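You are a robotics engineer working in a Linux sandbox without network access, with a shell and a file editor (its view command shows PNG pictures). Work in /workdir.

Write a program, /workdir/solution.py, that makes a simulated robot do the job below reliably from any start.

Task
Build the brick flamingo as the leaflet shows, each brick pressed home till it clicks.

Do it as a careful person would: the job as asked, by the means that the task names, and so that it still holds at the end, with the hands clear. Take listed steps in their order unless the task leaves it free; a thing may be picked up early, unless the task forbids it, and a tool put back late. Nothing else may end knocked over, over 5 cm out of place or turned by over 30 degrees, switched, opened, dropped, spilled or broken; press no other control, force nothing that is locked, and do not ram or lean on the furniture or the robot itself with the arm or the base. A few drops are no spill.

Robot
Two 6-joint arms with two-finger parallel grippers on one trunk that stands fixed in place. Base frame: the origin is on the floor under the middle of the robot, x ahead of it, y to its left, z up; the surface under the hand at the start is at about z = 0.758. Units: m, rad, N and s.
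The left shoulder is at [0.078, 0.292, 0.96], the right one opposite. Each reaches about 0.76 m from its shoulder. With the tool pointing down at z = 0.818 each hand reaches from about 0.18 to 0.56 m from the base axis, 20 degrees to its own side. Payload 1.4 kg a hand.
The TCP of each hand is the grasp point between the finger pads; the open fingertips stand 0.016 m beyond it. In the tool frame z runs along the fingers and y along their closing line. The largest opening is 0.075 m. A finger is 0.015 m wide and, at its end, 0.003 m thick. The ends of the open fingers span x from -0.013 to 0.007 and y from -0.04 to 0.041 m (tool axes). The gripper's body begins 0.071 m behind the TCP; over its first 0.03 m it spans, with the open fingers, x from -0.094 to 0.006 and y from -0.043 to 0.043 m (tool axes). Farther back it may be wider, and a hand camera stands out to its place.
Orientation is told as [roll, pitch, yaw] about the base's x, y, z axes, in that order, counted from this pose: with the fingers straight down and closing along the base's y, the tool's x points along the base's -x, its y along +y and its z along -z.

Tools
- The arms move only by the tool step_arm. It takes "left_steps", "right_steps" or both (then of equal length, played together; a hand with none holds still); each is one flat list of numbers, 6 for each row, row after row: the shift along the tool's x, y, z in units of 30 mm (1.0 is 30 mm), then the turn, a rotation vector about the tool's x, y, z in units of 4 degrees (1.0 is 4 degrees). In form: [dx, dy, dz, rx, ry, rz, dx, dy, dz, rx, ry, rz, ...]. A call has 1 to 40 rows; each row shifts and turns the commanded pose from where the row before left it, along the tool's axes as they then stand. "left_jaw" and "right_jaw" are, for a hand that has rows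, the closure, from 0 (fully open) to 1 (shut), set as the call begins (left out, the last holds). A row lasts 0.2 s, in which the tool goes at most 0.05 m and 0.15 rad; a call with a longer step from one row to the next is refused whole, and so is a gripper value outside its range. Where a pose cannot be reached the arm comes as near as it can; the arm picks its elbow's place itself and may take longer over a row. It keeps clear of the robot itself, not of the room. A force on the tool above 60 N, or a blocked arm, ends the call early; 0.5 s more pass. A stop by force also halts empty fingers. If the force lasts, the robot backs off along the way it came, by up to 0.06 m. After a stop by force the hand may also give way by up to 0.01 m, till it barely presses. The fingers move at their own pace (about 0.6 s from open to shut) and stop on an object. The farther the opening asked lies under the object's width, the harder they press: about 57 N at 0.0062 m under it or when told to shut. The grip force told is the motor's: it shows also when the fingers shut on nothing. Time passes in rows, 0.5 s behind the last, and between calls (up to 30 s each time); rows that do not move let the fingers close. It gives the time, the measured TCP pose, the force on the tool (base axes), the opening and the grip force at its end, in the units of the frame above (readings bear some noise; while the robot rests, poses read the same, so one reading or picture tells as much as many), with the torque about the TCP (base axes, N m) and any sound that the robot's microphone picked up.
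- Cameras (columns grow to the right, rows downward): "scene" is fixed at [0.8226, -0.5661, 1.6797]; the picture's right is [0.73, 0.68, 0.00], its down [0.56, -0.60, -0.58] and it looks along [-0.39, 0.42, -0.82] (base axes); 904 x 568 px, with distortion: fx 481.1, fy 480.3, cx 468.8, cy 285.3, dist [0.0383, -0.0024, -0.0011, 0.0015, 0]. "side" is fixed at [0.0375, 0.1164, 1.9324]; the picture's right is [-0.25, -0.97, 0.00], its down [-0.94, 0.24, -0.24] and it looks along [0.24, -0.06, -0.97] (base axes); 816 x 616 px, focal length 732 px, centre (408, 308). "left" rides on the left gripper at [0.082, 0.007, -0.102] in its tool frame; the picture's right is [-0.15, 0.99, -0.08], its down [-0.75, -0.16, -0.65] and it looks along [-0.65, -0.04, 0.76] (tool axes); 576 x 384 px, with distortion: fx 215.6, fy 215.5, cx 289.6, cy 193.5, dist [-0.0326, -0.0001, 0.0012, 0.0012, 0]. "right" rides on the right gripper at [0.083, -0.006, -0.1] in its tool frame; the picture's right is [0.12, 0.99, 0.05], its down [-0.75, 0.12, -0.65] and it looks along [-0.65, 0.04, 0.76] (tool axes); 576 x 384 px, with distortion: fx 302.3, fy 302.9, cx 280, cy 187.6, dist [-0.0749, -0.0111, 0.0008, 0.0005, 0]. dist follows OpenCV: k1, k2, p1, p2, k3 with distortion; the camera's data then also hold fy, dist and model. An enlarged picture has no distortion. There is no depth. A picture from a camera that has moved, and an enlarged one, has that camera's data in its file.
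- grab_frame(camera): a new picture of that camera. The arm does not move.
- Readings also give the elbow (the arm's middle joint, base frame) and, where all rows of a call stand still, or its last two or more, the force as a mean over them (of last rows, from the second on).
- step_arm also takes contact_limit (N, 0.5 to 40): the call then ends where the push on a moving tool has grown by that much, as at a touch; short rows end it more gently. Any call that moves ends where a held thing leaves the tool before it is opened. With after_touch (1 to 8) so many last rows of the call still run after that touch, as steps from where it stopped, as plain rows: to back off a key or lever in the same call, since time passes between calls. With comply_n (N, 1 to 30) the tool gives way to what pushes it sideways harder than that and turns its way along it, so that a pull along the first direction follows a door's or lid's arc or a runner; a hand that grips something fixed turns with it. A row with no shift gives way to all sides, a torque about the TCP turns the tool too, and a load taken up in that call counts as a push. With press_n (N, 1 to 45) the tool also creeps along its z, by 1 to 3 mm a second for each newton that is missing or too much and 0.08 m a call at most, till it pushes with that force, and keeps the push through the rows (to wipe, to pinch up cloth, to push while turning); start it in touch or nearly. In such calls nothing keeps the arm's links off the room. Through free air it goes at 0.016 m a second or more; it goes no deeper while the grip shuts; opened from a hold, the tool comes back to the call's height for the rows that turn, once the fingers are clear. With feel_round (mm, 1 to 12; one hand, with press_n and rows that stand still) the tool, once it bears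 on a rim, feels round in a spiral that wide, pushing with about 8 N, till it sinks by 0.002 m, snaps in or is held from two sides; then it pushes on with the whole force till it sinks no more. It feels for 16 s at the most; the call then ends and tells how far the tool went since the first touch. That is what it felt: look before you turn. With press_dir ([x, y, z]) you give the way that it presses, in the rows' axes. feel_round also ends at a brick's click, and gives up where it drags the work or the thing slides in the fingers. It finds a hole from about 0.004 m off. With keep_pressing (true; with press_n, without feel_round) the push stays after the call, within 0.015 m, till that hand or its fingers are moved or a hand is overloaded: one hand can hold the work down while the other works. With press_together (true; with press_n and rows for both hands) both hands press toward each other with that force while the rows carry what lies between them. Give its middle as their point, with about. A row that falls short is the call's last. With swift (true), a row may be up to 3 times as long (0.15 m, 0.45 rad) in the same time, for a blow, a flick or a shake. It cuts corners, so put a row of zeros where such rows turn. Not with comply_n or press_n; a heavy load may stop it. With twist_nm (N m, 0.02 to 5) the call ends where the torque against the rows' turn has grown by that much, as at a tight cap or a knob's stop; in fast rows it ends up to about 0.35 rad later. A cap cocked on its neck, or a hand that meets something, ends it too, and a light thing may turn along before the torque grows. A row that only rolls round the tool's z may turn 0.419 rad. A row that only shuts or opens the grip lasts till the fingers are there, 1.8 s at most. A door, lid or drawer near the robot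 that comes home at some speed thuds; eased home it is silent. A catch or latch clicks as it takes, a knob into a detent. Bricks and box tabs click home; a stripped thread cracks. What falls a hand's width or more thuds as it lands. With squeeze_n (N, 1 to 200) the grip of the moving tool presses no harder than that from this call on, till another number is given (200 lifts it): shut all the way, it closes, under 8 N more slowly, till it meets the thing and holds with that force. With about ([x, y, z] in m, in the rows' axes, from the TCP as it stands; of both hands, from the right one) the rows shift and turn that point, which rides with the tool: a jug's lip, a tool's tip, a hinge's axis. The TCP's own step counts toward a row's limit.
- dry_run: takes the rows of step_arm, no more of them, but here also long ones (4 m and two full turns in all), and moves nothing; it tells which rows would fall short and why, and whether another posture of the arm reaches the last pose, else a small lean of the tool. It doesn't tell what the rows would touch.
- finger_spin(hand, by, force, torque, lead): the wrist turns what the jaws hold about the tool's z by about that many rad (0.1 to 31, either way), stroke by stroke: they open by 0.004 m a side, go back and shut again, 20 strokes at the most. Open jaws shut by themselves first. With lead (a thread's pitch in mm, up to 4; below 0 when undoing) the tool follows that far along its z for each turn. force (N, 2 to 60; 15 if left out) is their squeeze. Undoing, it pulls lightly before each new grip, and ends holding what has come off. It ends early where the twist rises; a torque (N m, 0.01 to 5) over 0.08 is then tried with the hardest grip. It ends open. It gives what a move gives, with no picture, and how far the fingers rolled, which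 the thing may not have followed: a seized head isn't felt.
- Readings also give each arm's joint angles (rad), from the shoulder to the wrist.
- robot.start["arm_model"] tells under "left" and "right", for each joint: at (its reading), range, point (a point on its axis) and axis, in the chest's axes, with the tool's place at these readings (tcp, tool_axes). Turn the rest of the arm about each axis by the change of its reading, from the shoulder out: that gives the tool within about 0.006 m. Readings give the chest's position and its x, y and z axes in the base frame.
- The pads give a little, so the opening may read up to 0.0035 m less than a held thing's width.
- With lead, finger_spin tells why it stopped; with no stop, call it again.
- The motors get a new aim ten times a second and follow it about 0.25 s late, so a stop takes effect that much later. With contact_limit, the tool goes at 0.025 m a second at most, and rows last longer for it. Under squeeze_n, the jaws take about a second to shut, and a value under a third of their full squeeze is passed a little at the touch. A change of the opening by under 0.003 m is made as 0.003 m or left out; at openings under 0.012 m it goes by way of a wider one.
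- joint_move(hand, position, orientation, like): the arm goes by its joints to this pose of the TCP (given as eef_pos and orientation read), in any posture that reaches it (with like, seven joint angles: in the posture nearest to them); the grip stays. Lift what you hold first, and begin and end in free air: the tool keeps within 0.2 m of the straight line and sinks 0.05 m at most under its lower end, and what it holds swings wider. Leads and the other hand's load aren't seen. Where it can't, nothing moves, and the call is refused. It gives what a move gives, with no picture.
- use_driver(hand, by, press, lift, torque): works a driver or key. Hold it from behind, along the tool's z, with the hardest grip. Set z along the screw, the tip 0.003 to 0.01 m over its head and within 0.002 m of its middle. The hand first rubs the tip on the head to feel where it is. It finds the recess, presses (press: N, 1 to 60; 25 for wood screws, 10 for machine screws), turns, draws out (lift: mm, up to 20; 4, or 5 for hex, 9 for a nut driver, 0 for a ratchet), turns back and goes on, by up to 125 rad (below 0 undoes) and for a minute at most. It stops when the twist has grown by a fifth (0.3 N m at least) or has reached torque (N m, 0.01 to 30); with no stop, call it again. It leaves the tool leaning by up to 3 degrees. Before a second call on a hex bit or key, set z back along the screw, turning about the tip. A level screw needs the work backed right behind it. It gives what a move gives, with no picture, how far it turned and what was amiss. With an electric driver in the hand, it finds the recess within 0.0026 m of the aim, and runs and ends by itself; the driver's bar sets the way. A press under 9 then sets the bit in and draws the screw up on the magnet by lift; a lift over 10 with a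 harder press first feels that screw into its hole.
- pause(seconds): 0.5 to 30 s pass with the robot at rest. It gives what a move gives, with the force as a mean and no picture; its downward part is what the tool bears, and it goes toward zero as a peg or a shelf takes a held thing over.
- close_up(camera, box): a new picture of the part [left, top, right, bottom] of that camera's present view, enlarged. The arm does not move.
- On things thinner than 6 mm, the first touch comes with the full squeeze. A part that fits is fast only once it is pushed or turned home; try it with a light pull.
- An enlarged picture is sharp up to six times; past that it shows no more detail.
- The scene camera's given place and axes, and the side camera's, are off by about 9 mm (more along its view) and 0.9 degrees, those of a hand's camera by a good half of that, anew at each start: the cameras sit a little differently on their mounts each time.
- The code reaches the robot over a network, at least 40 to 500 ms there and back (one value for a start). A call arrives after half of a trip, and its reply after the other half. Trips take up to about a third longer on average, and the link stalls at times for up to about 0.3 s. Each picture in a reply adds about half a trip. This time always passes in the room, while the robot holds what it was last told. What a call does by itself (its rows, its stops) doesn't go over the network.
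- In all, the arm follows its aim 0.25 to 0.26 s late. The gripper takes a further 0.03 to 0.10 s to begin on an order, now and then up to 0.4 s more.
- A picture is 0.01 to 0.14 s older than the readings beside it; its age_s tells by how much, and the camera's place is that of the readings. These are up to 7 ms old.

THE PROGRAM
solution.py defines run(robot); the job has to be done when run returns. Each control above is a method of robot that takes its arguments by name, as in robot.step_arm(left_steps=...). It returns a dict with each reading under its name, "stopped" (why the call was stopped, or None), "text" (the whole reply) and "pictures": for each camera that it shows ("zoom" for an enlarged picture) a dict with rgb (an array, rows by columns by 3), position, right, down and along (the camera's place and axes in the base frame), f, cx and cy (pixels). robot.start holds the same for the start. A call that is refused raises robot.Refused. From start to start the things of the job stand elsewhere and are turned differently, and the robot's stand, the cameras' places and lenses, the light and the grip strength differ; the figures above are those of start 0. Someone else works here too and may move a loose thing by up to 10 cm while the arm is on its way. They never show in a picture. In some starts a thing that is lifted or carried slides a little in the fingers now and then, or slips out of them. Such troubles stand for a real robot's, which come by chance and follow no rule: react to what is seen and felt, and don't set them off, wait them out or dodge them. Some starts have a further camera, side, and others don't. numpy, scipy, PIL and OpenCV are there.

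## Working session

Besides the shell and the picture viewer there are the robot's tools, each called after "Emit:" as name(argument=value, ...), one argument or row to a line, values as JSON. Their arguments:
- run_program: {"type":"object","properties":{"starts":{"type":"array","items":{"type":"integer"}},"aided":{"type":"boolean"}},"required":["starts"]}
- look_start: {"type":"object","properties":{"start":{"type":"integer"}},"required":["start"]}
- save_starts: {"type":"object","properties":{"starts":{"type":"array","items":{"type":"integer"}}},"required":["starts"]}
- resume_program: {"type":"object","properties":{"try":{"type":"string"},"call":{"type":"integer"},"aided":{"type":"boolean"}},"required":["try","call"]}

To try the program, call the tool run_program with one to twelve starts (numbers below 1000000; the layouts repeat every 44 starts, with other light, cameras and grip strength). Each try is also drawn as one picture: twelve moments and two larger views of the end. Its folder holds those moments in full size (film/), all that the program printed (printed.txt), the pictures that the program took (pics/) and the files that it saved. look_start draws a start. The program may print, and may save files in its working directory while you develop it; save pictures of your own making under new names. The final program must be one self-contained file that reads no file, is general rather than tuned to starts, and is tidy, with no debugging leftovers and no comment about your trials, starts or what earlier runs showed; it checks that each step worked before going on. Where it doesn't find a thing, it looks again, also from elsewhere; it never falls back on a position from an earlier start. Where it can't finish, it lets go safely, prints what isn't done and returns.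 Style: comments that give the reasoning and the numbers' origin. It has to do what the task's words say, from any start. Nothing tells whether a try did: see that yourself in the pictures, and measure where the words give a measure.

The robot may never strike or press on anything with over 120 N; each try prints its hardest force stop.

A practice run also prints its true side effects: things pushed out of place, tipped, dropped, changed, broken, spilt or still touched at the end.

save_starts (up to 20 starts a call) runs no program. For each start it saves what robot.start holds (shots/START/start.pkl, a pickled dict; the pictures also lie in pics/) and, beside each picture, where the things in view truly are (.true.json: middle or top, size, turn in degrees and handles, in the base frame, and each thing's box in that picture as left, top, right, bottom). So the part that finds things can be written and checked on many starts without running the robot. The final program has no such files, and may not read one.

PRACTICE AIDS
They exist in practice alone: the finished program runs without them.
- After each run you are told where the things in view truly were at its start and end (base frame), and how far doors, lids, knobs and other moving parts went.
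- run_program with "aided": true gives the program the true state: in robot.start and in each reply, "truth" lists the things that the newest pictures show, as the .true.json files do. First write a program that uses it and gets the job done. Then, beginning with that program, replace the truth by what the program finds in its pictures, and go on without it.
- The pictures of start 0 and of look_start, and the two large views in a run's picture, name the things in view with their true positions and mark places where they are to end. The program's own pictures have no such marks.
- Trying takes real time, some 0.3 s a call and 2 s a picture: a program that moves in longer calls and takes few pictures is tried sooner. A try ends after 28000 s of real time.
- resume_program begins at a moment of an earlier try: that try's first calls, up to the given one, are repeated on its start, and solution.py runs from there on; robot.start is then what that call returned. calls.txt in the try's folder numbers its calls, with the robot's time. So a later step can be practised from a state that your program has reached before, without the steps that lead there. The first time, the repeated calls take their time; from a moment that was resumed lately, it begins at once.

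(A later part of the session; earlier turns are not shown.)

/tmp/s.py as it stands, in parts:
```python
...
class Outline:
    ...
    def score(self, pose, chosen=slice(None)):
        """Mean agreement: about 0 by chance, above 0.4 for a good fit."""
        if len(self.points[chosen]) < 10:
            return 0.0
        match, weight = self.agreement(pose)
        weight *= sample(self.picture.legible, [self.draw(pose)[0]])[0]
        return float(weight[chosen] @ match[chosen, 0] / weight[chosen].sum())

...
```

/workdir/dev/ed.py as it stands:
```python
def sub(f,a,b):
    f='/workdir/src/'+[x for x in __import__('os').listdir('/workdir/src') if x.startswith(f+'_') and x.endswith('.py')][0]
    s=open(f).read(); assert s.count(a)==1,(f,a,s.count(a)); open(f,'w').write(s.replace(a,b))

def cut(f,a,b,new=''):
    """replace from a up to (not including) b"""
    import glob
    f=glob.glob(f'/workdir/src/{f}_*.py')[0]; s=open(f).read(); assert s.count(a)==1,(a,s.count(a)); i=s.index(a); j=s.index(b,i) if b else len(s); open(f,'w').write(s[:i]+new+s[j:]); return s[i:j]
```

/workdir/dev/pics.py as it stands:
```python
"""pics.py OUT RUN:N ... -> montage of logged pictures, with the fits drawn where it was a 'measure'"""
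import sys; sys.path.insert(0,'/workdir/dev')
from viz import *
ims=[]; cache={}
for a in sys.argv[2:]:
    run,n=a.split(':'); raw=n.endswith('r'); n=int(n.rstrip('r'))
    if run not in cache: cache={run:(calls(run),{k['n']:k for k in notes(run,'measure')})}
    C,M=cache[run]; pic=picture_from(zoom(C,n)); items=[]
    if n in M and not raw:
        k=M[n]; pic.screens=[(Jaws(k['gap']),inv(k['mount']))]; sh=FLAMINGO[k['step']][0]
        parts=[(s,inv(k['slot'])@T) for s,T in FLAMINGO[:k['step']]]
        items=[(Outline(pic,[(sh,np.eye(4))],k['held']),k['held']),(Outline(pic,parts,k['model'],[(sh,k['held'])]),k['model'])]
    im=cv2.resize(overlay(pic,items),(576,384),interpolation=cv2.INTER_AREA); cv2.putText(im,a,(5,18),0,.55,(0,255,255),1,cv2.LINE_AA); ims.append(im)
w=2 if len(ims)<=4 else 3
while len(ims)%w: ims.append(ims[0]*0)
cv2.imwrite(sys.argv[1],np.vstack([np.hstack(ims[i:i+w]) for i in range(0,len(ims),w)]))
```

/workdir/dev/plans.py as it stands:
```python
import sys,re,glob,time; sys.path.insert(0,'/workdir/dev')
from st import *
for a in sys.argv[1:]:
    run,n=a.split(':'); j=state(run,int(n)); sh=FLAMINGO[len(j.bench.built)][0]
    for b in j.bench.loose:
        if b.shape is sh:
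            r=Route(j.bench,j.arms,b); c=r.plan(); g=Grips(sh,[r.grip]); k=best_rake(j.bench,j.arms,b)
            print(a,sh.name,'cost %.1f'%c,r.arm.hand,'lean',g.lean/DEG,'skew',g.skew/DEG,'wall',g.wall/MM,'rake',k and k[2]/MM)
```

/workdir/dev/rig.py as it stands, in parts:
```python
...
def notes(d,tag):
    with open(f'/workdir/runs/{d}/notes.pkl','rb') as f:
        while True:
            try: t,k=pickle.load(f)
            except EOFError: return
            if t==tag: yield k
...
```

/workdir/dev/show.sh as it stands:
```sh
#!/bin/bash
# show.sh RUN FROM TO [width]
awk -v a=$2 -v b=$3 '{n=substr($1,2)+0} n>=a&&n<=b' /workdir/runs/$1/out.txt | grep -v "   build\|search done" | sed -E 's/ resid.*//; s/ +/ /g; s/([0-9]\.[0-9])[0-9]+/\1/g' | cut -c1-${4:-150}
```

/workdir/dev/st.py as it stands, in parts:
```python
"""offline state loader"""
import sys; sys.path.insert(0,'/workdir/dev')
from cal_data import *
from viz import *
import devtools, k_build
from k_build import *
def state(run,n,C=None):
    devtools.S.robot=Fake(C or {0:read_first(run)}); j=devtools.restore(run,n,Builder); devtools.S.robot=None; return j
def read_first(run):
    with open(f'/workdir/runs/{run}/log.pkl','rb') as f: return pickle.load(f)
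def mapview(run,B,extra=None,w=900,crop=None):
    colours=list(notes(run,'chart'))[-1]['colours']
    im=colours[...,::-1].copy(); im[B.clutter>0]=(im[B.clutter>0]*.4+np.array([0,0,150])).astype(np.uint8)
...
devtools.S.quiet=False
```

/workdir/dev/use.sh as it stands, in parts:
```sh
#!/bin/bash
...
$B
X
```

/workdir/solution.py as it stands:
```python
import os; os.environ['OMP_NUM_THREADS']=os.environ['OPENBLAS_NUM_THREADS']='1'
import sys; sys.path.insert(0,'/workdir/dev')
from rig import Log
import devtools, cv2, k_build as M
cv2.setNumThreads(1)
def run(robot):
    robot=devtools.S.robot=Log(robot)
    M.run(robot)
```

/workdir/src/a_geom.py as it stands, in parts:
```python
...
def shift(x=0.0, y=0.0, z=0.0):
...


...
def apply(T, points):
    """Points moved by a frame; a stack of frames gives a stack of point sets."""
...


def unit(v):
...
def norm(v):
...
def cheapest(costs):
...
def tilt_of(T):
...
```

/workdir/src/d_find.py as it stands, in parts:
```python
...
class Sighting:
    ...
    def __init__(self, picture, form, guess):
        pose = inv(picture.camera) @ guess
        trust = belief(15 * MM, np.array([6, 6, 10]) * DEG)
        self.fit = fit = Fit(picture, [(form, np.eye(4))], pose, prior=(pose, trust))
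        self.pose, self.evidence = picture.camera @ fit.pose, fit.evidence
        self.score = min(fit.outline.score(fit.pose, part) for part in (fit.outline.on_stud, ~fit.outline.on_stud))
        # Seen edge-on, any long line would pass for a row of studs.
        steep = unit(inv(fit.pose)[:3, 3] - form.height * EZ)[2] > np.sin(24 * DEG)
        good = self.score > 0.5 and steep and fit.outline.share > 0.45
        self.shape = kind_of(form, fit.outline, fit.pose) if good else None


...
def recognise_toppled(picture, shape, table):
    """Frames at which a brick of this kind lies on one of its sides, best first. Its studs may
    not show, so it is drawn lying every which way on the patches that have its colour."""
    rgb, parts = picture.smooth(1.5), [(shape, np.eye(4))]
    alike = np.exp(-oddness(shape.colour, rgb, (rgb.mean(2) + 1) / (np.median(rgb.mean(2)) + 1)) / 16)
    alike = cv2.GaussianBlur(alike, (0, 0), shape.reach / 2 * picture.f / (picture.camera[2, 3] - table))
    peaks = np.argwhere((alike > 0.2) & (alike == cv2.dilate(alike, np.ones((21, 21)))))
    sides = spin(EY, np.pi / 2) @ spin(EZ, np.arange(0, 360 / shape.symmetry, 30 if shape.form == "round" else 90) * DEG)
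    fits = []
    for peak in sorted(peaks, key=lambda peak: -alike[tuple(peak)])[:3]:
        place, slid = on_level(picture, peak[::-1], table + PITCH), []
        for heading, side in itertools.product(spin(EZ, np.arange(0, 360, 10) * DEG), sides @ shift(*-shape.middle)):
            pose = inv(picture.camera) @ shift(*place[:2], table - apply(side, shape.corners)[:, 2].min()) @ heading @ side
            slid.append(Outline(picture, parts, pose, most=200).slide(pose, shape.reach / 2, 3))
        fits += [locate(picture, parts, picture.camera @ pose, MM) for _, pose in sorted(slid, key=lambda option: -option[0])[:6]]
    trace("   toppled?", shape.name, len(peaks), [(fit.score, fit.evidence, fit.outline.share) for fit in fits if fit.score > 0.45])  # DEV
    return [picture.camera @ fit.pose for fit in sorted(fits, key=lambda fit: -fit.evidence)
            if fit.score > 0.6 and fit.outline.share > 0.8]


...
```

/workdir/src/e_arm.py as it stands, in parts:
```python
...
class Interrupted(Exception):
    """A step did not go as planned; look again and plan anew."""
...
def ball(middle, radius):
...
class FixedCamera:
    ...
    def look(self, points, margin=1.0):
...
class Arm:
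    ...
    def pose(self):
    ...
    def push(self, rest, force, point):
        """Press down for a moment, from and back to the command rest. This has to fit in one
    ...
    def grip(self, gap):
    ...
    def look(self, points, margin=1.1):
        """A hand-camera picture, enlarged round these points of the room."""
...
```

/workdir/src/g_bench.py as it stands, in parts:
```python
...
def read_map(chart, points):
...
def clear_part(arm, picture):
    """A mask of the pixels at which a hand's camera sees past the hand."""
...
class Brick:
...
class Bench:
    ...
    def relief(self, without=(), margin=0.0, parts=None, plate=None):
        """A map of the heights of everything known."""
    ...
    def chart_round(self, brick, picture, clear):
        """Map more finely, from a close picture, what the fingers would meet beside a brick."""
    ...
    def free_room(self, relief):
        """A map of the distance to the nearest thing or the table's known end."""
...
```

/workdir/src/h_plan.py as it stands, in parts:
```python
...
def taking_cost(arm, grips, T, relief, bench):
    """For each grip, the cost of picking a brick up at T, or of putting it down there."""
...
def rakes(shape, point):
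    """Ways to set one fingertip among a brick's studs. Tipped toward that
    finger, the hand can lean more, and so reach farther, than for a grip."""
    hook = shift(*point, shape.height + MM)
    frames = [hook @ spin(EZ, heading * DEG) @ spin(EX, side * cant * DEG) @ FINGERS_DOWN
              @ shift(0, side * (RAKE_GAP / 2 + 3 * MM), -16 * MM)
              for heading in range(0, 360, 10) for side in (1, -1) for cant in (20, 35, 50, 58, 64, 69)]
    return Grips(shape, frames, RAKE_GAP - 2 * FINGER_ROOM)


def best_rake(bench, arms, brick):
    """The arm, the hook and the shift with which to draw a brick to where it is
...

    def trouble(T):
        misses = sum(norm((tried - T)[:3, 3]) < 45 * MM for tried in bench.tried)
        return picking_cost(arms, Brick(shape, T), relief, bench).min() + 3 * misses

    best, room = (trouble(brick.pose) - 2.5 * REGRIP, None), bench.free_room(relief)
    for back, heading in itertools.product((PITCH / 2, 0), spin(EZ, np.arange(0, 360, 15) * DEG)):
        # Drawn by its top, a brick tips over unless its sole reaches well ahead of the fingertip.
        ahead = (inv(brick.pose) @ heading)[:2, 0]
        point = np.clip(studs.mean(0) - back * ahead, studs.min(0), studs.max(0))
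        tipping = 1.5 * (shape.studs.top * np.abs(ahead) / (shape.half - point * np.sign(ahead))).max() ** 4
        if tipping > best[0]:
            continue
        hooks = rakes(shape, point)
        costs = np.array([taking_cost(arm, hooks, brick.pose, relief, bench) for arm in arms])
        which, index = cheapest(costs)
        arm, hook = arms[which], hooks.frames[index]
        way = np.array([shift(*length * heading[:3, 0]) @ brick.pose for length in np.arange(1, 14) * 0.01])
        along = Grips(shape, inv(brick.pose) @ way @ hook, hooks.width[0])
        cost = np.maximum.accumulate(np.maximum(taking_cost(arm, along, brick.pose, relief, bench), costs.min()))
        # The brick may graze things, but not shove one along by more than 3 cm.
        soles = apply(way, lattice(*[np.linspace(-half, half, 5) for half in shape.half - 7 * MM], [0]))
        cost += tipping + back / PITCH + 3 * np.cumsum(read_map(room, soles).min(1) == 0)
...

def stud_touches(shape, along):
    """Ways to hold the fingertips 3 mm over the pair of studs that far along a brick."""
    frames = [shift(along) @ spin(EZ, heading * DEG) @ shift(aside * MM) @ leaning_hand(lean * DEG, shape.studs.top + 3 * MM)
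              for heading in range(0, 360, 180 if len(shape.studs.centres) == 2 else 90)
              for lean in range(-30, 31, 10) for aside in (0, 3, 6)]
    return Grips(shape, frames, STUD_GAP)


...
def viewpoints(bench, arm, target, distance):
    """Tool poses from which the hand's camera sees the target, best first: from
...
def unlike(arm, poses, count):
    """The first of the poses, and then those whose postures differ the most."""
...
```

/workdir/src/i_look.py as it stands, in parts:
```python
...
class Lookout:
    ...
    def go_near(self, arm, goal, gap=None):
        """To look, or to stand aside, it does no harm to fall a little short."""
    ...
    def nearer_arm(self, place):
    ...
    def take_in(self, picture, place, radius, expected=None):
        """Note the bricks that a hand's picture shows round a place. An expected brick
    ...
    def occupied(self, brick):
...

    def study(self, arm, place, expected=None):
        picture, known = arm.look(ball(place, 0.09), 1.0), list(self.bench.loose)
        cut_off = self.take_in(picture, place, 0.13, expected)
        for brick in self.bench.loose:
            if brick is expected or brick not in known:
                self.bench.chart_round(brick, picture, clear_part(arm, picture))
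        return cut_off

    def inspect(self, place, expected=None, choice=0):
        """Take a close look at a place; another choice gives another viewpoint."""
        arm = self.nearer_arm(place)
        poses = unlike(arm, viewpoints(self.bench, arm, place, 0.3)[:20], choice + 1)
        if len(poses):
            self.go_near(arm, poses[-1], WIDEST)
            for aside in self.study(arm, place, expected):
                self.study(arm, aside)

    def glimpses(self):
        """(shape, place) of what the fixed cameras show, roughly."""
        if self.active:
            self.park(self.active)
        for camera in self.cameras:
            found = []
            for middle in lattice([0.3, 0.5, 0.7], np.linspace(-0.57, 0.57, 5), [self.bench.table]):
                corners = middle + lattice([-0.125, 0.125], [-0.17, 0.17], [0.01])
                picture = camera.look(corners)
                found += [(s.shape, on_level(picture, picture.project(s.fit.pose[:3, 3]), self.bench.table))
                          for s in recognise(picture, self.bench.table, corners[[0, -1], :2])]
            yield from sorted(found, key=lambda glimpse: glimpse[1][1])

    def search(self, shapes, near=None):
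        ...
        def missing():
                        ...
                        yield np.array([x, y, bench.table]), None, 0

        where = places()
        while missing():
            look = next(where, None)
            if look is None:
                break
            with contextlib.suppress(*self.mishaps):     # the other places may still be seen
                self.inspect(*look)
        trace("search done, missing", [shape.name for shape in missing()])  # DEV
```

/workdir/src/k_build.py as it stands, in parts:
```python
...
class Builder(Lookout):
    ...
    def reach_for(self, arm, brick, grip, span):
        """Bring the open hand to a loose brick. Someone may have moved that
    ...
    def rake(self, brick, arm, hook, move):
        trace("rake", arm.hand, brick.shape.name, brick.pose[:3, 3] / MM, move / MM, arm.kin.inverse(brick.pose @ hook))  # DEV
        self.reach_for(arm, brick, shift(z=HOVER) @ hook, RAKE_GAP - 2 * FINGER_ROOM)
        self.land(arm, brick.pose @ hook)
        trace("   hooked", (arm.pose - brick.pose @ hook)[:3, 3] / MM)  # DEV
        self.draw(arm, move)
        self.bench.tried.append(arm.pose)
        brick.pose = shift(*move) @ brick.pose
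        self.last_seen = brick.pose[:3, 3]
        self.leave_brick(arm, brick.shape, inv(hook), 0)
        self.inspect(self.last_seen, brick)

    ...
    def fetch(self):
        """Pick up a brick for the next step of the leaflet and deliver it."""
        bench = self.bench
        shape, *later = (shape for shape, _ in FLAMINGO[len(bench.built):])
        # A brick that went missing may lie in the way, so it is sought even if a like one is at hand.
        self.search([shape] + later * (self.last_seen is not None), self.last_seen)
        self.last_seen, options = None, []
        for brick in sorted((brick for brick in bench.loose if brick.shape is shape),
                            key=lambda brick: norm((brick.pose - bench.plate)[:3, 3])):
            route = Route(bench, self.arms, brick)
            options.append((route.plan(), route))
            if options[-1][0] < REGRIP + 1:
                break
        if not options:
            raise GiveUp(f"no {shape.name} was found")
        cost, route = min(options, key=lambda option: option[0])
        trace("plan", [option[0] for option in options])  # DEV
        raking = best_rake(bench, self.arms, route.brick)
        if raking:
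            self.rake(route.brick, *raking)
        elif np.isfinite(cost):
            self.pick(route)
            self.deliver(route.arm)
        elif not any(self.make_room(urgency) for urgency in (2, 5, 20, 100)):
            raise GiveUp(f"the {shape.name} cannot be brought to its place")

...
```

View /tmp/m.png

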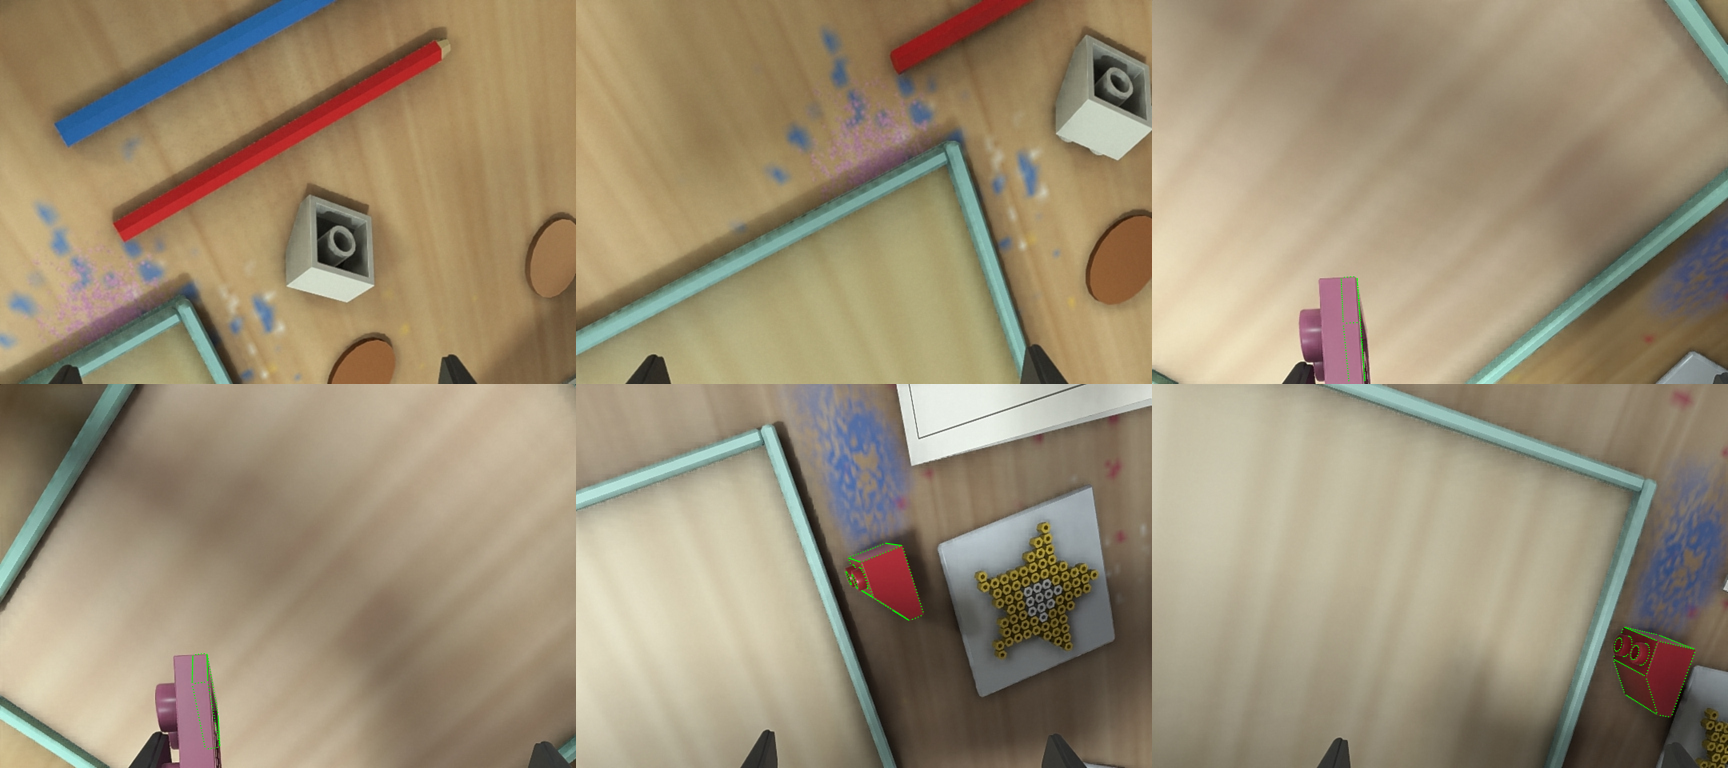

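```bash
cd /workdir && python3 - <<'E'
import sys; sys.path.insert(0,'dev')
from ed import *
sub('d','''            if fit.score > 0.6 and fit.outline.share > 0.8]''','''            if fit.score > 0.7 and fit.outline.share > 0.8 and abs(tilt_of(picture.camera @ fit.pose) - np.pi / 2) < 12 * DEG]''')
sub('h','''    """Ways to set one fingertip among a brick's studs. Tipped toward that
    finger, the hand can lean more, and so reach farther, than for a grip."""
    hook = shift(*point, shape.height + MM)
''','''    """Ways to set one fingertip on a point of a brick's top. Tipped toward that
    finger, the hand can lean more, and so reach farther, than for a grip."""
    hook = shift(*point + MM * EZ)
''')
sub('h','''        ahead = (inv(brick.pose) @ heading)[:2, 0]
''','''        push = (inv(brick.pose) @ heading)[:3, :3] @ (EX - EZ)
        ahead = push[:2] / -push[2]
''')
sub('h','''        hooks = rakes(shape, point)
''','''        hooks = rakes(shape, np.r_[point, shape.height])
''')
sub('h','''def stud_touches(shape, along):''','''def best_righting(bench, arms, brick):
    """The same for a brick that lies on its side: drawn by its top, close to its sole, it rolls onto that."""
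    heights, studs_way = apply(brick.pose, brick.shape.corners)[:, 2], unit(brick.pose[:3, 2] * [1, 1, 0])
    foot, hooks = shift(*brick.pose[:2, 3], heights.min()), rakes(brick.shape, np.ptp(heights) * (EZ + studs_way / 5))
    costs = np.array([taking_cost(arm, hooks, foot, bench.relief([brick]), bench) for arm in arms])
    costs += 8 * np.maximum(hooks.frames[:, :3, 2] @ -studs_way, 0)      # the studs would rise against that finger
    which, index = cheapest(costs)
    stroke = arms[which], inv(brick.pose) @ foot @ hooks.frames[index], -35 * MM * studs_way - 4 * MM * EZ
    return stroke if np.isfinite(costs.min()) else None


def stud_touches(shape, along):''')
sub('k','''        raking = best_rake(bench, self.arms, route.brick)''','''        raking = (best_righting if tilt_of(route.brick.pose) > 60 * DEG else best_rake)(bench, self.arms, route.brick)''')
sub('k','''        self.reach_for(arm, brick, shift(z=HOVER) @ hook, RAKE_GAP - 2 * FINGER_ROOM)''','''        self.reach_for(arm, brick, shift(*HOVER * brick.pose[2, :3]) @ hook, RAKE_GAP - 2 * FINGER_ROOM)''')
cut('i','''    def study(self, arm, place, expected=None):''','''    def glimpses(self):''','''    def study(self, arm, place, expected=None):
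        picture, known = arm.look(ball(place, 0.09), 1.0), list(self.bench.loose)
        cut_off = self.take_in(picture, place, 0.13, expected)
        for brick in self.bench.loose:
            if brick is expected or brick not in known:
                self.bench.chart_round(brick, picture, clear_part(arm, picture))
        return picture, cut_off

    def inspect(self, place, expected=None, choice=0):
        """Take a close look at a place, and give the picture; another choice gives another viewpoint."""
        arm = self.nearer_arm(place)
        poses = unlike(arm, viewpoints(self.bench, arm, place, 0.3)[:20], choice + 1)
        if not len(poses):
            raise Interrupted("the place cannot be seen")
        self.go_near(arm, poses[-1], WIDEST)
        picture, cut_off = self.study(arm, place, expected)
        for aside in cut_off:
            self.study(arm, aside)
        return picture

''')
sub('i','''                self.inspect(*look)
''','''                picture = self.inspect(*look)
                for shape in missing() if len(missing()) < 3 else ():      # the last few may have fallen over
                    toppled = (Brick(shape, T) for T in recognise_toppled(picture, shape, bench.table))
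                    bench.loose += [brick for brick in toppled if not self.occupied(brick)][:1]
''')
E
grep -n "inspect(\|study(" src/*.py; python3 dev/plans.py 055_start295:427; dev/use.sh 055_start295 444
```

```text
src/i_look.py:169:    def study(self, arm, place, expected=None):
src/i_look.py:177:    def inspect(self, place, expected=None, choice=0):
src/i_look.py:184:        picture, cut_off = self.study(arm, place, expected)
src/i_look.py:186:            self.study(arm, aside)
src/i_look.py:237:                picture = self.inspect(*look)
src/k_build.py:184:        self.inspect(self.last_seen, brick)
055_start295:427 red slope cost 21.2 right lean [40.43] skew [15.01] wall [19.2] rake None
```

Emit:
resume_program(
  try="055_start295",
  call=444,
)

```text
start 295: the program ran to its end; ended at 1232 s after 350 calls; force stops 0; side effects: none; picture: runs/056_start295/film.png
truly, at the start (base frame, m): light blue base plate middle [0.415, 0.169, 0.756], turned -76.0 degrees; light green two-by-two building plate middle [0.39, 0.456, 0.761], turned 134.0 degrees; orange round brick middle [0.224, 0.625, 0.762], turned 56.0 degrees; orange round brick middle [0.374, 0.54, 0.767], turned 51.0 degrees; orange round brick middle [0.49, -0.295, 0.762], turned 162.0 degrees; orange round brick middle [0.443, 0.053, 0.762], turned 115.0 degrees; pink two-by-six brick middle [0.487, 0.316, 0.762], turned -175.0 degrees; pink two-by-four brick middle [0.553, 0.068, 0.762], turned 136.0 degrees; white two-by-two sloped brick middle [0.365, 0.279, 0.762], turned -19.0 degrees; pink round brick middle [0.532, 0.522, 0.762], turned 76.0 degrees; red two-by-two sloped brick middle [0.614, -0.042, 0.765], turned -72.0 degrees; pink round brick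 middle [0.502, -0.207, 0.767], turned 13.0 degrees; pink two-by-three brick middle [0.338, 0.071, 0.762], turned 16.0 degrees; white one-by-two brick middle [0.291, 0.618, 0.762], turned -111.0 degrees; black two-by-two sloped brick middle [0.274, 0.184, 0.762], turned -86.0 degrees; pink two-by-two building plate middle [0.575, -0.203, 0.761], turned -80.0 degrees
truly, at the end (base frame, m): light blue base plate middle [0.416, 0.168, 0.756], turned -76.0 degrees; light green two-by-two building plate middle [0.463, 0.114, 0.762], turned 104.0 degrees; orange round brick middle [0.42, 0.153, 0.788], turned -166.0 degrees; orange round brick middle [0.408, 0.199, 0.769], turned -166.0 degrees; orange round brick middle [0.408, 0.199, 0.788], turned -166.0 degrees; orange round brick middle [0.42, 0.153, 0.769], turned -76.0 degrees; pink two-by-six brick middle [0.416, 0.168, 0.807], turned 104.0 degrees; pink two-by-four brick middle [0.412, 0.184, 0.826], turned 104.0 degrees; white two-by-two sloped brick middle [0.424, 0.137, 0.826], turned -76.0 degrees; pink round brick middle [0.409, 0.2, 0.845], turned 14.0 degrees; red two-by-two sloped brick middle [0.417, 0.169, 0.845], turned -76.0 degrees; pink round brick middle [0.409, 0.2, 0.865], turned 14.0 degrees; pink two-by-three brick middle [0.407, 0.208, 0.884], turned 104.0 degrees; white one-by-two brick middle [0.411, 0.192, 0.903], turned -166.0 degrees; black two-by-two sloped brick middle [0.405, 0.215, 0.903], turned 104.0 degrees; pink two-by-two building plate middle [0.409, 0.2, 0.916], turned 14.0 degrees
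```

```bash
cd /workdir && dev/show.sh 056_start295 444 560 200 | grep -v "measure\|press\|build " | head -70; dev/use.sh 055_start295 427
```

```text
#444 -- state, built 9 t 783 cpu 2.3
#446 toppled? red slope 1 ((0.9 123 1) (0.9 123 1) (0.5 32.8 1) (0.6 46 1) (0.5 32.8 1) (0.5 31.1 1))
#446 plan (27.8)
#446 rake left red slope [602 -48 765] [34 9.8 -4.0] [-0.5 1.1 -0.6 -1.0 -0.2 -1.9]
#450 again red slope 0 False [2.4 1.7 4.4] 86.6 () 68.4
#450 INTERRUPTED the red slope is no longer there
#452 -- state, built 9 t 797 cpu 4.0
#454 toppled? red slope 2 ((0.8 81.8 1) (0.8 81.7 1) (0.6 44.4 1) (0.6 50.1 1) (0.6 41.7 1) (0.6 50.1 1) (0.8 31.3 0.3) (0.9 54.9 0.5) (0.8 18.1 0.3) (0.6 7.3 0.3) (0.9 25.1 0.2) (0.8 20.9 0.3))
#454 plan (23.8)
#454 rake right red slope [607 -44 769] [34 8.8 -4.0] [0.4 1.2 -0.9 -0.6 0.1 1.9]
#458 again red slope 0 False [-4.4 -1.7 -5.1] 90.1 () 102
#458 INTERRUPTED the red slope is no longer there
#460 -- state, built 9 t 813 cpu 6.1
#462 toppled? red slope 1 ((0.9 112 1) (0.9 112 1) (0.7 64.7 1) (0.7 52.1 1) (0.4 13 1) (0.5 16.8 1))
#462 plan (28.9)
#462 rake left red slope [602 -46 764] [33 10 -4.0] [-0.4 1.2 -0.7 -1.0 -0.0 1.5]
#466 again red slope 0.6 True [3.0 -0.5 3.0] 90.5 () 130
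#468 down 0.8 [0.9 2.0 0.4] [-1.1 -1.3 2.6]
#474 settled [0.7 0.1 0.2]
#475 hooked [-1.7 -0.3 -1.3]
#480 left brick 0.2 [4.4 11 2.9 7.5 -3.2 0.6]
#480 tight path 98
#482 again red slope 0.0 False [-21 -10 21] 93 () -22.5
#482 -- state, built 9 t 844 cpu 8.5
#484 toppled? red slope 2 ((0.9 133 1) (0.9 133 1) (0.6 43 1) (0.4 12.8 1) (0.7 21.2 0.3) (0.7 20.7 0.3) (0.7 20.7 0.3) (0.7 19.9 0.4) (0.7 21.2 0.3) (0.7 20.7 0.3))
#484 plan (24.8)
#484 rake right red slope [609 -45 768] [34 8.4 -4.0] [0.2 1.2 -0.7 -1.0 0.7 -0.7]
#488 again red slope 0.6 True [-3.3 0.3 -4.1] 90.4 () 133
#490 down 0.9 [0.6 -2.4 -0.1] [-0.2 1.7 3.2]
#493 settled [0.0 0.2 -0.7]
#494 hooked [-0.1 0.4 -0.9]
#499 left brick 0.2 [-1.3 -7.7 9.9 -0.1 4.5 2.7]
#501 again red slope -0.0 False [16 -0.0 -1.5] 100 ((red slope 115)) -11.3
#501 new red slope [569 -52 748] -98.2 0
#501 -- state, built 9 t 871 cpu 11.3
#501 plan (9.9)
#501 pick right red slope [569 -52 748] lean [20] twist 0 pad [-3.0 0.0 20] [0.3 1.1 -0.6 -0.6 0.3 -2.0]
#503 again red slope 0.8 True [-1.0 2.2 1.2] 0.4 ((red slope 130)) 130
#505 down 1.0 [-0.1 -0.0 -0.0] [0.2 0.2 3.7]
#508 settled [0.0 0.5 0.0]
#509 gently 31 [0.2 0.7 0.4]
#512 hold 0.9 [1.0 -0.2 -0.8 -0.6 0.2 0.4] 30.7
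#512 deliver [inf] 5.4
#512 put right red slope [414 36 751] -60
#514 hold 0.9 [0.0 0.1 -0.1 0.3 -0.2 0.2] 30.7
#515 landed [0.6 -1.0 -1.3 -0.3 -0.0 -0.0]
#519 left brick 0.9 [-0.7 0.0 0.8 -0.1 0.4 -0.1]
#519 -- state, built 9 t 898 cpu 13.4
#519 plan (1.0)
#519 pick left red slope [413 36 750] lean [0.0] twist 0 pad [-3.0 0.0 13] [-0.6 1.0 -0.4 -0.6 0.0 -0.3]
#523 again red slope 0.6 True [1.6 -0.3 -0.0] 0.2 ((red slope 109)) 109
#525 down 0.8 [1.1 1.6 -0.1] [-2.3 0.1 2.8]
#529 settled [0.1 -0.3 -0.0]
#530 gently 31.4 [-0.0 -0.2 0.0]
#533 hold 0.9 [0.1 0.2 0.6 0.2 0.3 0.2] 30.7
#533 deliver [0.4] inf
#535 attach left red slope [-0.4 0.5 0.0 -0.5 -0.0 -0.9] lean 0.3
#537 hold 0.9 [0.0 -0.1 -0.1 -0.1 -0.2 -0.1] 30.7
#540 hover 0 miss 6.9 [4.6 -4.7 4.1 -1.2 0.9 -0.7]
#542 hover 1 miss 0.9 [0.6 -0.7 4.1 0.1 0.0 0.0]
#544 hover 2 miss 0.5 [-0.1 -0.5 4.2 -0.1 0.0 0.0]
#545 landed
#552 left [-0.3 0.9 0.2 0.3 -0.1 0.0]
#552 BUILT 10
#552 -- state, built 10 t 968 cpu 17.6
#552 plan (5.1)
#552 pick right pink round brick [500 -210 752] lean [0.0] twist 0 pad [0.0 0.0 13] [0.3 0.8 -0.1 -0.7 -0.0 1.5]
#556 again pink round brick 0.8 True [-12 -1.7 1.9] 0.5 () 95.8
#556 hindrance -0 -0
#556 INTERRUPTED the pink round brick lies otherwise than was thought
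```

Emit:
resume_program(
  try="055_start295",
  call=427,
)

```text
start 295: the program ran to its end; ended at 1186 s after 330 calls; force stops 0; side effects: none; picture: runs/057_start295/film.png
truly, at the start (base frame, m): light blue base plate middle [0.415, 0.169, 0.756], turned -76.0 degrees; light green two-by-two building plate middle [0.39, 0.456, 0.761], turned 134.0 degrees; orange round brick middle [0.224, 0.625, 0.762], turned 56.0 degrees; orange round brick middle [0.374, 0.54, 0.767], turned 51.0 degrees; orange round brick middle [0.49, -0.295, 0.762], turned 162.0 degrees; orange round brick middle [0.443, 0.053, 0.762], turned 115.0 degrees; pink two-by-six brick middle [0.487, 0.316, 0.762], turned -175.0 degrees; pink two-by-four brick middle [0.553, 0.068, 0.762], turned 136.0 degrees; white two-by-two sloped brick middle [0.365, 0.279, 0.762], turned -19.0 degrees; pink round brick middle [0.532, 0.522, 0.762], turned 76.0 degrees; red two-by-two sloped brick middle [0.614, -0.042, 0.765], turned -72.0 degrees; pink round brick middle [0.502, -0.207, 0.767], turned 13.0 degrees; pink two-by-three brick middle [0.338, 0.071, 0.762], turned 16.0 degrees; white one-by-two brick middle [0.291, 0.618, 0.762], turned -111.0 degrees; black two-by-two sloped brick middle [0.274, 0.184, 0.762], turned -86.0 degrees; pink two-by-two building plate middle [0.575, -0.203, 0.761], turned -80.0 degrees
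truly, at the end (base frame, m): light blue base plate middle [0.413, 0.165, 0.756], turned -77.0 degrees; light green two-by-two building plate middle [0.458, 0.11, 0.762], turned 103.0 degrees; orange round brick middle [0.416, 0.15, 0.788], turned -167.0 degrees; orange round brick middle [0.405, 0.196, 0.769], turned -167.0 degrees; orange round brick middle [0.405, 0.196, 0.788], turned -167.0 degrees; orange round brick middle [0.416, 0.15, 0.769], turned -77.0 degrees; pink two-by-six brick middle [0.413, 0.165, 0.807], turned 103.0 degrees; pink two-by-four brick middle [0.409, 0.181, 0.826], turned 103.0 degrees; white two-by-two sloped brick middle [0.42, 0.134, 0.826], turned -77.0 degrees; pink round brick middle [0.405, 0.196, 0.845], turned 13.0 degrees; red two-by-two sloped brick middle [0.413, 0.165, 0.845], turned -77.0 degrees; pink round brick middle [0.405, 0.196, 0.865], turned 103.0 degrees; pink two-by-three brick middle [0.404, 0.204, 0.884], turned 103.0 degrees; white one-by-two brick middle [0.407, 0.189, 0.903], turned -167.0 degrees; black two-by-two sloped brick middle [0.402, 0.212, 0.903], turned 103.0 degrees; pink two-by-two building plate middle [0.405, 0.197, 0.916], turned 13.0 degrees
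```

```bash
cd /workdir && dev/show.sh 057_start295 427 470 200 | grep -v "measure\|press\|build " | head -40; python3 dev/pics.py /tmp/m.png 056_start295:450 056_start295:458 056_start295:468 056_start295:480 056_start295:482 056_start295:484 056_start295:490 056_start295:499 056_start295:501
```

```text
#427 -- state, built 9 t 793 cpu 2.2
#427 plan (21.2)
#427 pick right red slope [617 -43 749] lean [40] twist 15 pad [-3.0 0.0 23] [0.3 1.2 -0.7 -0.8 0.6 1.5]
#431 again red slope 0.9 True [1.0 1.8 2.5] 8.0 () 144
#431 hindrance 0.8 7
#431 INTERRUPTED the red slope lies otherwise than was thought
#433 -- state, built 9 t 807 cpu 4.5
#433 plan (28.2)
#433 pick right red slope [618 -41 752] lean [30] twist 0 pad [0.0 0.0 13] [0.4 1.1 -0.5 -1.2 -0.1 -0.0]
#435 again red slope 0.8 True [1.0 -2.2 0.0] 8.2 ((red slope 89.7)) 108
#437 down 0.8 [-0.6 -0.9 -0.8] [-0.4 0.7 5.2]
#440 settled [-0.0 0.1 -0.4]
#441 gently 31 [0.1 -0.6 -1.6]
#444 hold 0.9 [-0.0 0.6 1.5 -0.5 0.0 -0.1] 30.7
#444 deliver [inf] 17.1
#444 put right red slope [318 132 751] -60
#446 hold 0.9 [-0.0 -0.2 0.1 -0.0 -0.0 0.2] 30.7
#447 landed [0.6 -1.3 1.9 -0.3 -0.1 0.0]
#451 left brick 0.8 [2.9 0.6 -0.7 -0.4 0.0 -0.3]
#451 -- state, built 9 t 839 cpu 7.3
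#451 plan (1.0)
#451 pick left red slope [318 131 754] lean [0.0] twist 0 pad [-3.0 0.0 13] [-0.6 0.5 0.4 -0.9 0.0 -0.4]
#455 again red slope 0.6 True [-1.1 -2.1 -4.2] 0.3 ((red slope 110)) 110
#457 down 0.9 [0.8 0.5 0.0] [-2.4 0.8 2.2]
#459 settled [-0.0 -0.1 -0.9]
#460 gently 31.4 [-0.3 -0.3 -1.0]
#463 hold 0.9 [-0.2 0.2 1.2 0.0 0.3 0.1] 30.7
#463 deliver [0.6] inf
#465 attach left red slope [-0.4 0.5 0.0 -0.5 -0.0 -0.9] lean 0.3
#467 hold 0.9 [0.1 -0.0 -0.2 -0.0 -0.0 -0.1] 30.7
#470 hover 0 miss 9.3 [5.8 -6.7 4.1 -1.0 0.6 -1.2]
```

View /tmp/m.png

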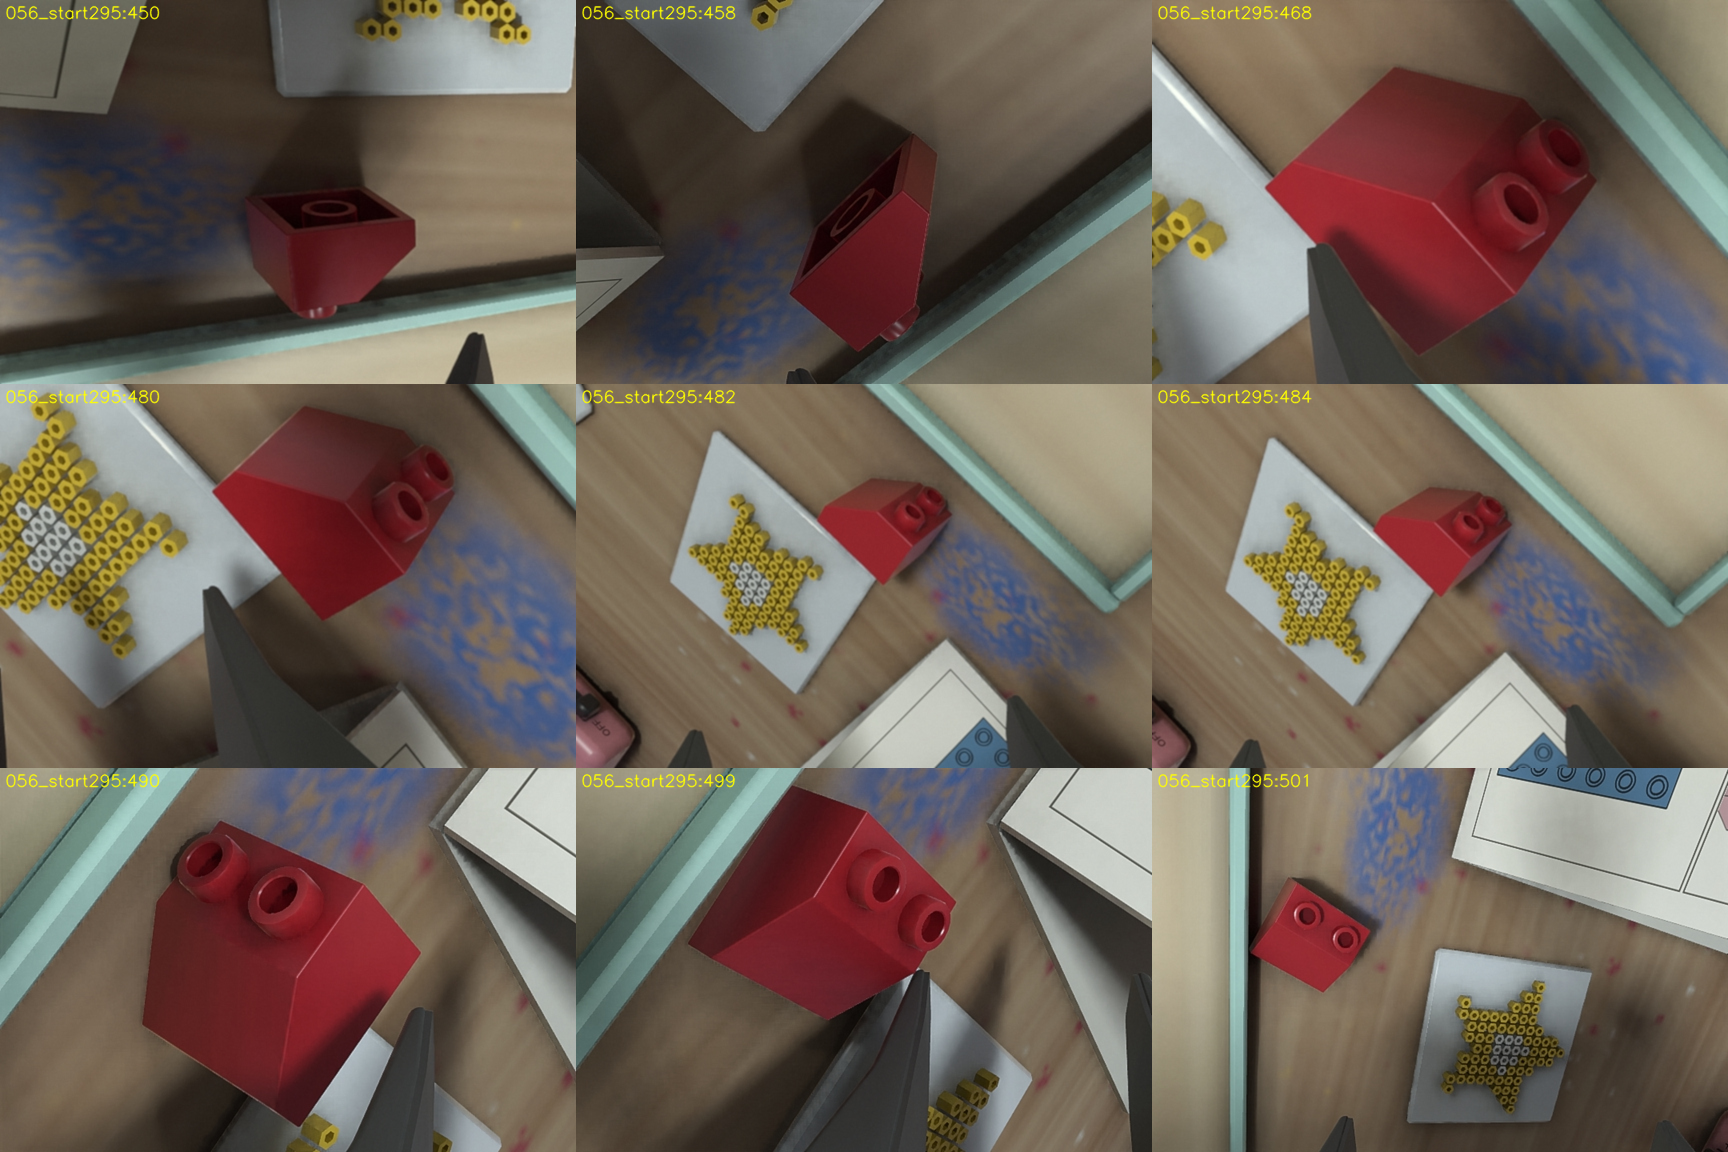

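```bash
cd /workdir && python3 - <<'E'
import sys; sys.path.insert(0,'dev')
from ed import *
sub('d','''        self.score = min(fit.outline.score(fit.pose, part) for part in (fit.outline.on_stud, ~fit.outline.on_stud))
        # Seen edge-on, any long line would pass for a row of studs.
        steep = unit(inv(fit.pose)[:3, 3] - form.height * EZ)[2] > np.sin(24 * DEG)
''','''        studs, body = (fit.outline.score(fit.pose, part) for part in (fit.outline.on_stud, ~fit.outline.on_stud))
        # Seen edge-on, any long line would pass for a row of studs.
        steep = unit(inv(fit.pose)[:3, 3] - form.height * EZ)[2] > np.sin(24 * DEG)
        self.score = min(studs, body) if steep else body
''')
sub('h','''    foot, hooks = shift(*brick.pose[:2, 3], heights.min()), rakes(brick.shape, np.ptp(heights) * (EZ + studs_way / 5))''',
'''    foot, hooks = shift(*brick.pose[:2, 3], heights.min()), rakes(brick.shape, np.ptp(heights) * (EZ + studs_way / 4) - 3 * MM * EZ)''')
E
grep -m3 -n -e "-- state" runs/055_start376/out.txt runs/055_start341/out.txt runs/054_start253/out.txt; python3 - <<'E'
import sys; sys.path.insert(0,'/workdir/dev')
from st import *
for run in ('055_start295','054_start253','055_start376'):
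    n=[k['n'] for k in notes(run,'state')][1]
    j=state(run,n); B=j.bench; print(run,n)
    for b in B.loose:
        room=B.free_room(B.relief([b]))
        print('  ',b.shape.name,np.round(b.pose[:3,3]/MM),'room %.0f'%(read_map(room,b.pose[:3,3])/MM),'r %.2f'%min(norm((b.pose[:3,3]-a.kin.base)[:2]) for a in j.arms))
E
```

```text
runs/055_start376/out.txt:1:#0 -- state, built 0 t 1.43 cpu 1.76
runs/055_start376/out.txt:39:#110 -- state, built 0 t 179 cpu 22.5
runs/055_start376/out.txt:68:#143 -- state, built 1 t 273 cpu 26.6
runs/055_start341/out.txt:1:#0 -- state, built 0 t 2.42 cpu 1.88
runs/055_start341/out.txt:37:#108 -- state, built 0 t 192 cpu 24
runs/055_start341/out.txt:49:#121 -- state, built 0 t 217 cpu 26.7
runs/054_start253/out.txt:1:#0 -- state, built 0 t 1.37 cpu 1.6
runs/054_start253/out.txt:37:#104 -- state, built 0 t 178 cpu 21.4
runs/054_start253/out.txt:49:#121 -- state, built 0 t 207 cpu 23.4
055_start295 107
   orange round brick [ 489. -298.  748.] room 26 r 0.43
   pink round brick [ 500. -210.  752.] room 34 r 0.45
   pink 2x2 plate [ 576. -205.  753.] room 16 r 0.52
   red slope [617. -43. 749.] room 20 r 0.61
   orange round brick [444.  52. 751.] room 41 r 0.46
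   pink 2x4 brick [557.  69. 751.] room 30 r 0.55
   pink 2x3 brick [337.  71. 751.] room 41 r 0.36
   black slope [275. 184. 749.] room 27 r 0.25
   white slope [364. 279. 752.] room 40 r 0.31
   pink 2x6 brick [489. 317. 751.] room 51 r 0.43
   green 2x2 plate [388. 456. 755.] room 69 r 0.37
   orange round brick [371. 541. 755.] room 41 r 0.40
   pink round brick [531. 525. 752.] room 23 r 0.53
   white 1x2 brick [292. 616. 751.] room 26 r 0.40
   orange round brick [225. 623. 750.] room 26 r 0.37
054_start253 104
   pink round brick [ 357. -221.  757.] room 26 r 0.31
   pink 2x2 plate [ 352. -309.  752.] room 26 r 0.30
   red slope [ 460. -292.  760.] room 26 r 0.40
   pink 2x4 brick [ 583. -195.  759.] room 31 r 0.54
   white 1x2 brick [513. -85. 758.] room 32 r 0.50
   pink 2x3 brick [431. -94. 758.] room 27 r 0.42
   orange round brick [627. -28. 755.] room 37 r 0.63
   black slope [635.  54. 753.] room 44 r 0.61
   orange round brick [399. 147. 755.] room 41 r 0.36
   orange round brick [403. 271. 756.] room 24 r 0.33
   pink 2x6 brick [719. 318. 757.] room 26 r 0.65
   white slope [640. 369. 762.] room 26 r 0.57
   green 2x2 plate [557. 327. 761.] room 69 r 0.49
   orange round brick [460. 400. 761.] room 21 r 0.40
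   pink round brick [557. 499. 760.] room 26 r 0.53
055_start376 110
   pink 2x3 brick [ 250. -562.  753.] room 29 r 0.33
   pink round brick [ 278. -360.  753.] room 29 r 0.23
   pink 2x4 brick [ 381. -349.  756.] room 57 r 0.33
   red slope [ 487. -315.  755.] room 24 r 0.43
   white 1x2 brick [ 425. -213.  753.] room 32 r 0.38
   orange round brick [ 366. -156.  752.] room 40 r 0.34
   pink 2x2 plate [ 310. -172.  753.] room 21 r 0.29
   orange round brick [372. -91. 752.] room 50 r 0.38
   pink round brick [570. -18. 754.] room 36 r 0.59
   orange round brick [370. 138. 752.] room 20 r 0.37
   pink 2x6 brick [576. 181. 755.] room 42 r 0.55
   green 2x2 plate [514. 197. 756.] room 18 r 0.48
   white slope [789. 187. 758.] room 27 r 0.76
   black slope [363. 256. 751.] room 26 r 0.33
   orange round brick [570. 358. 751.] room 27 r 0.53
```

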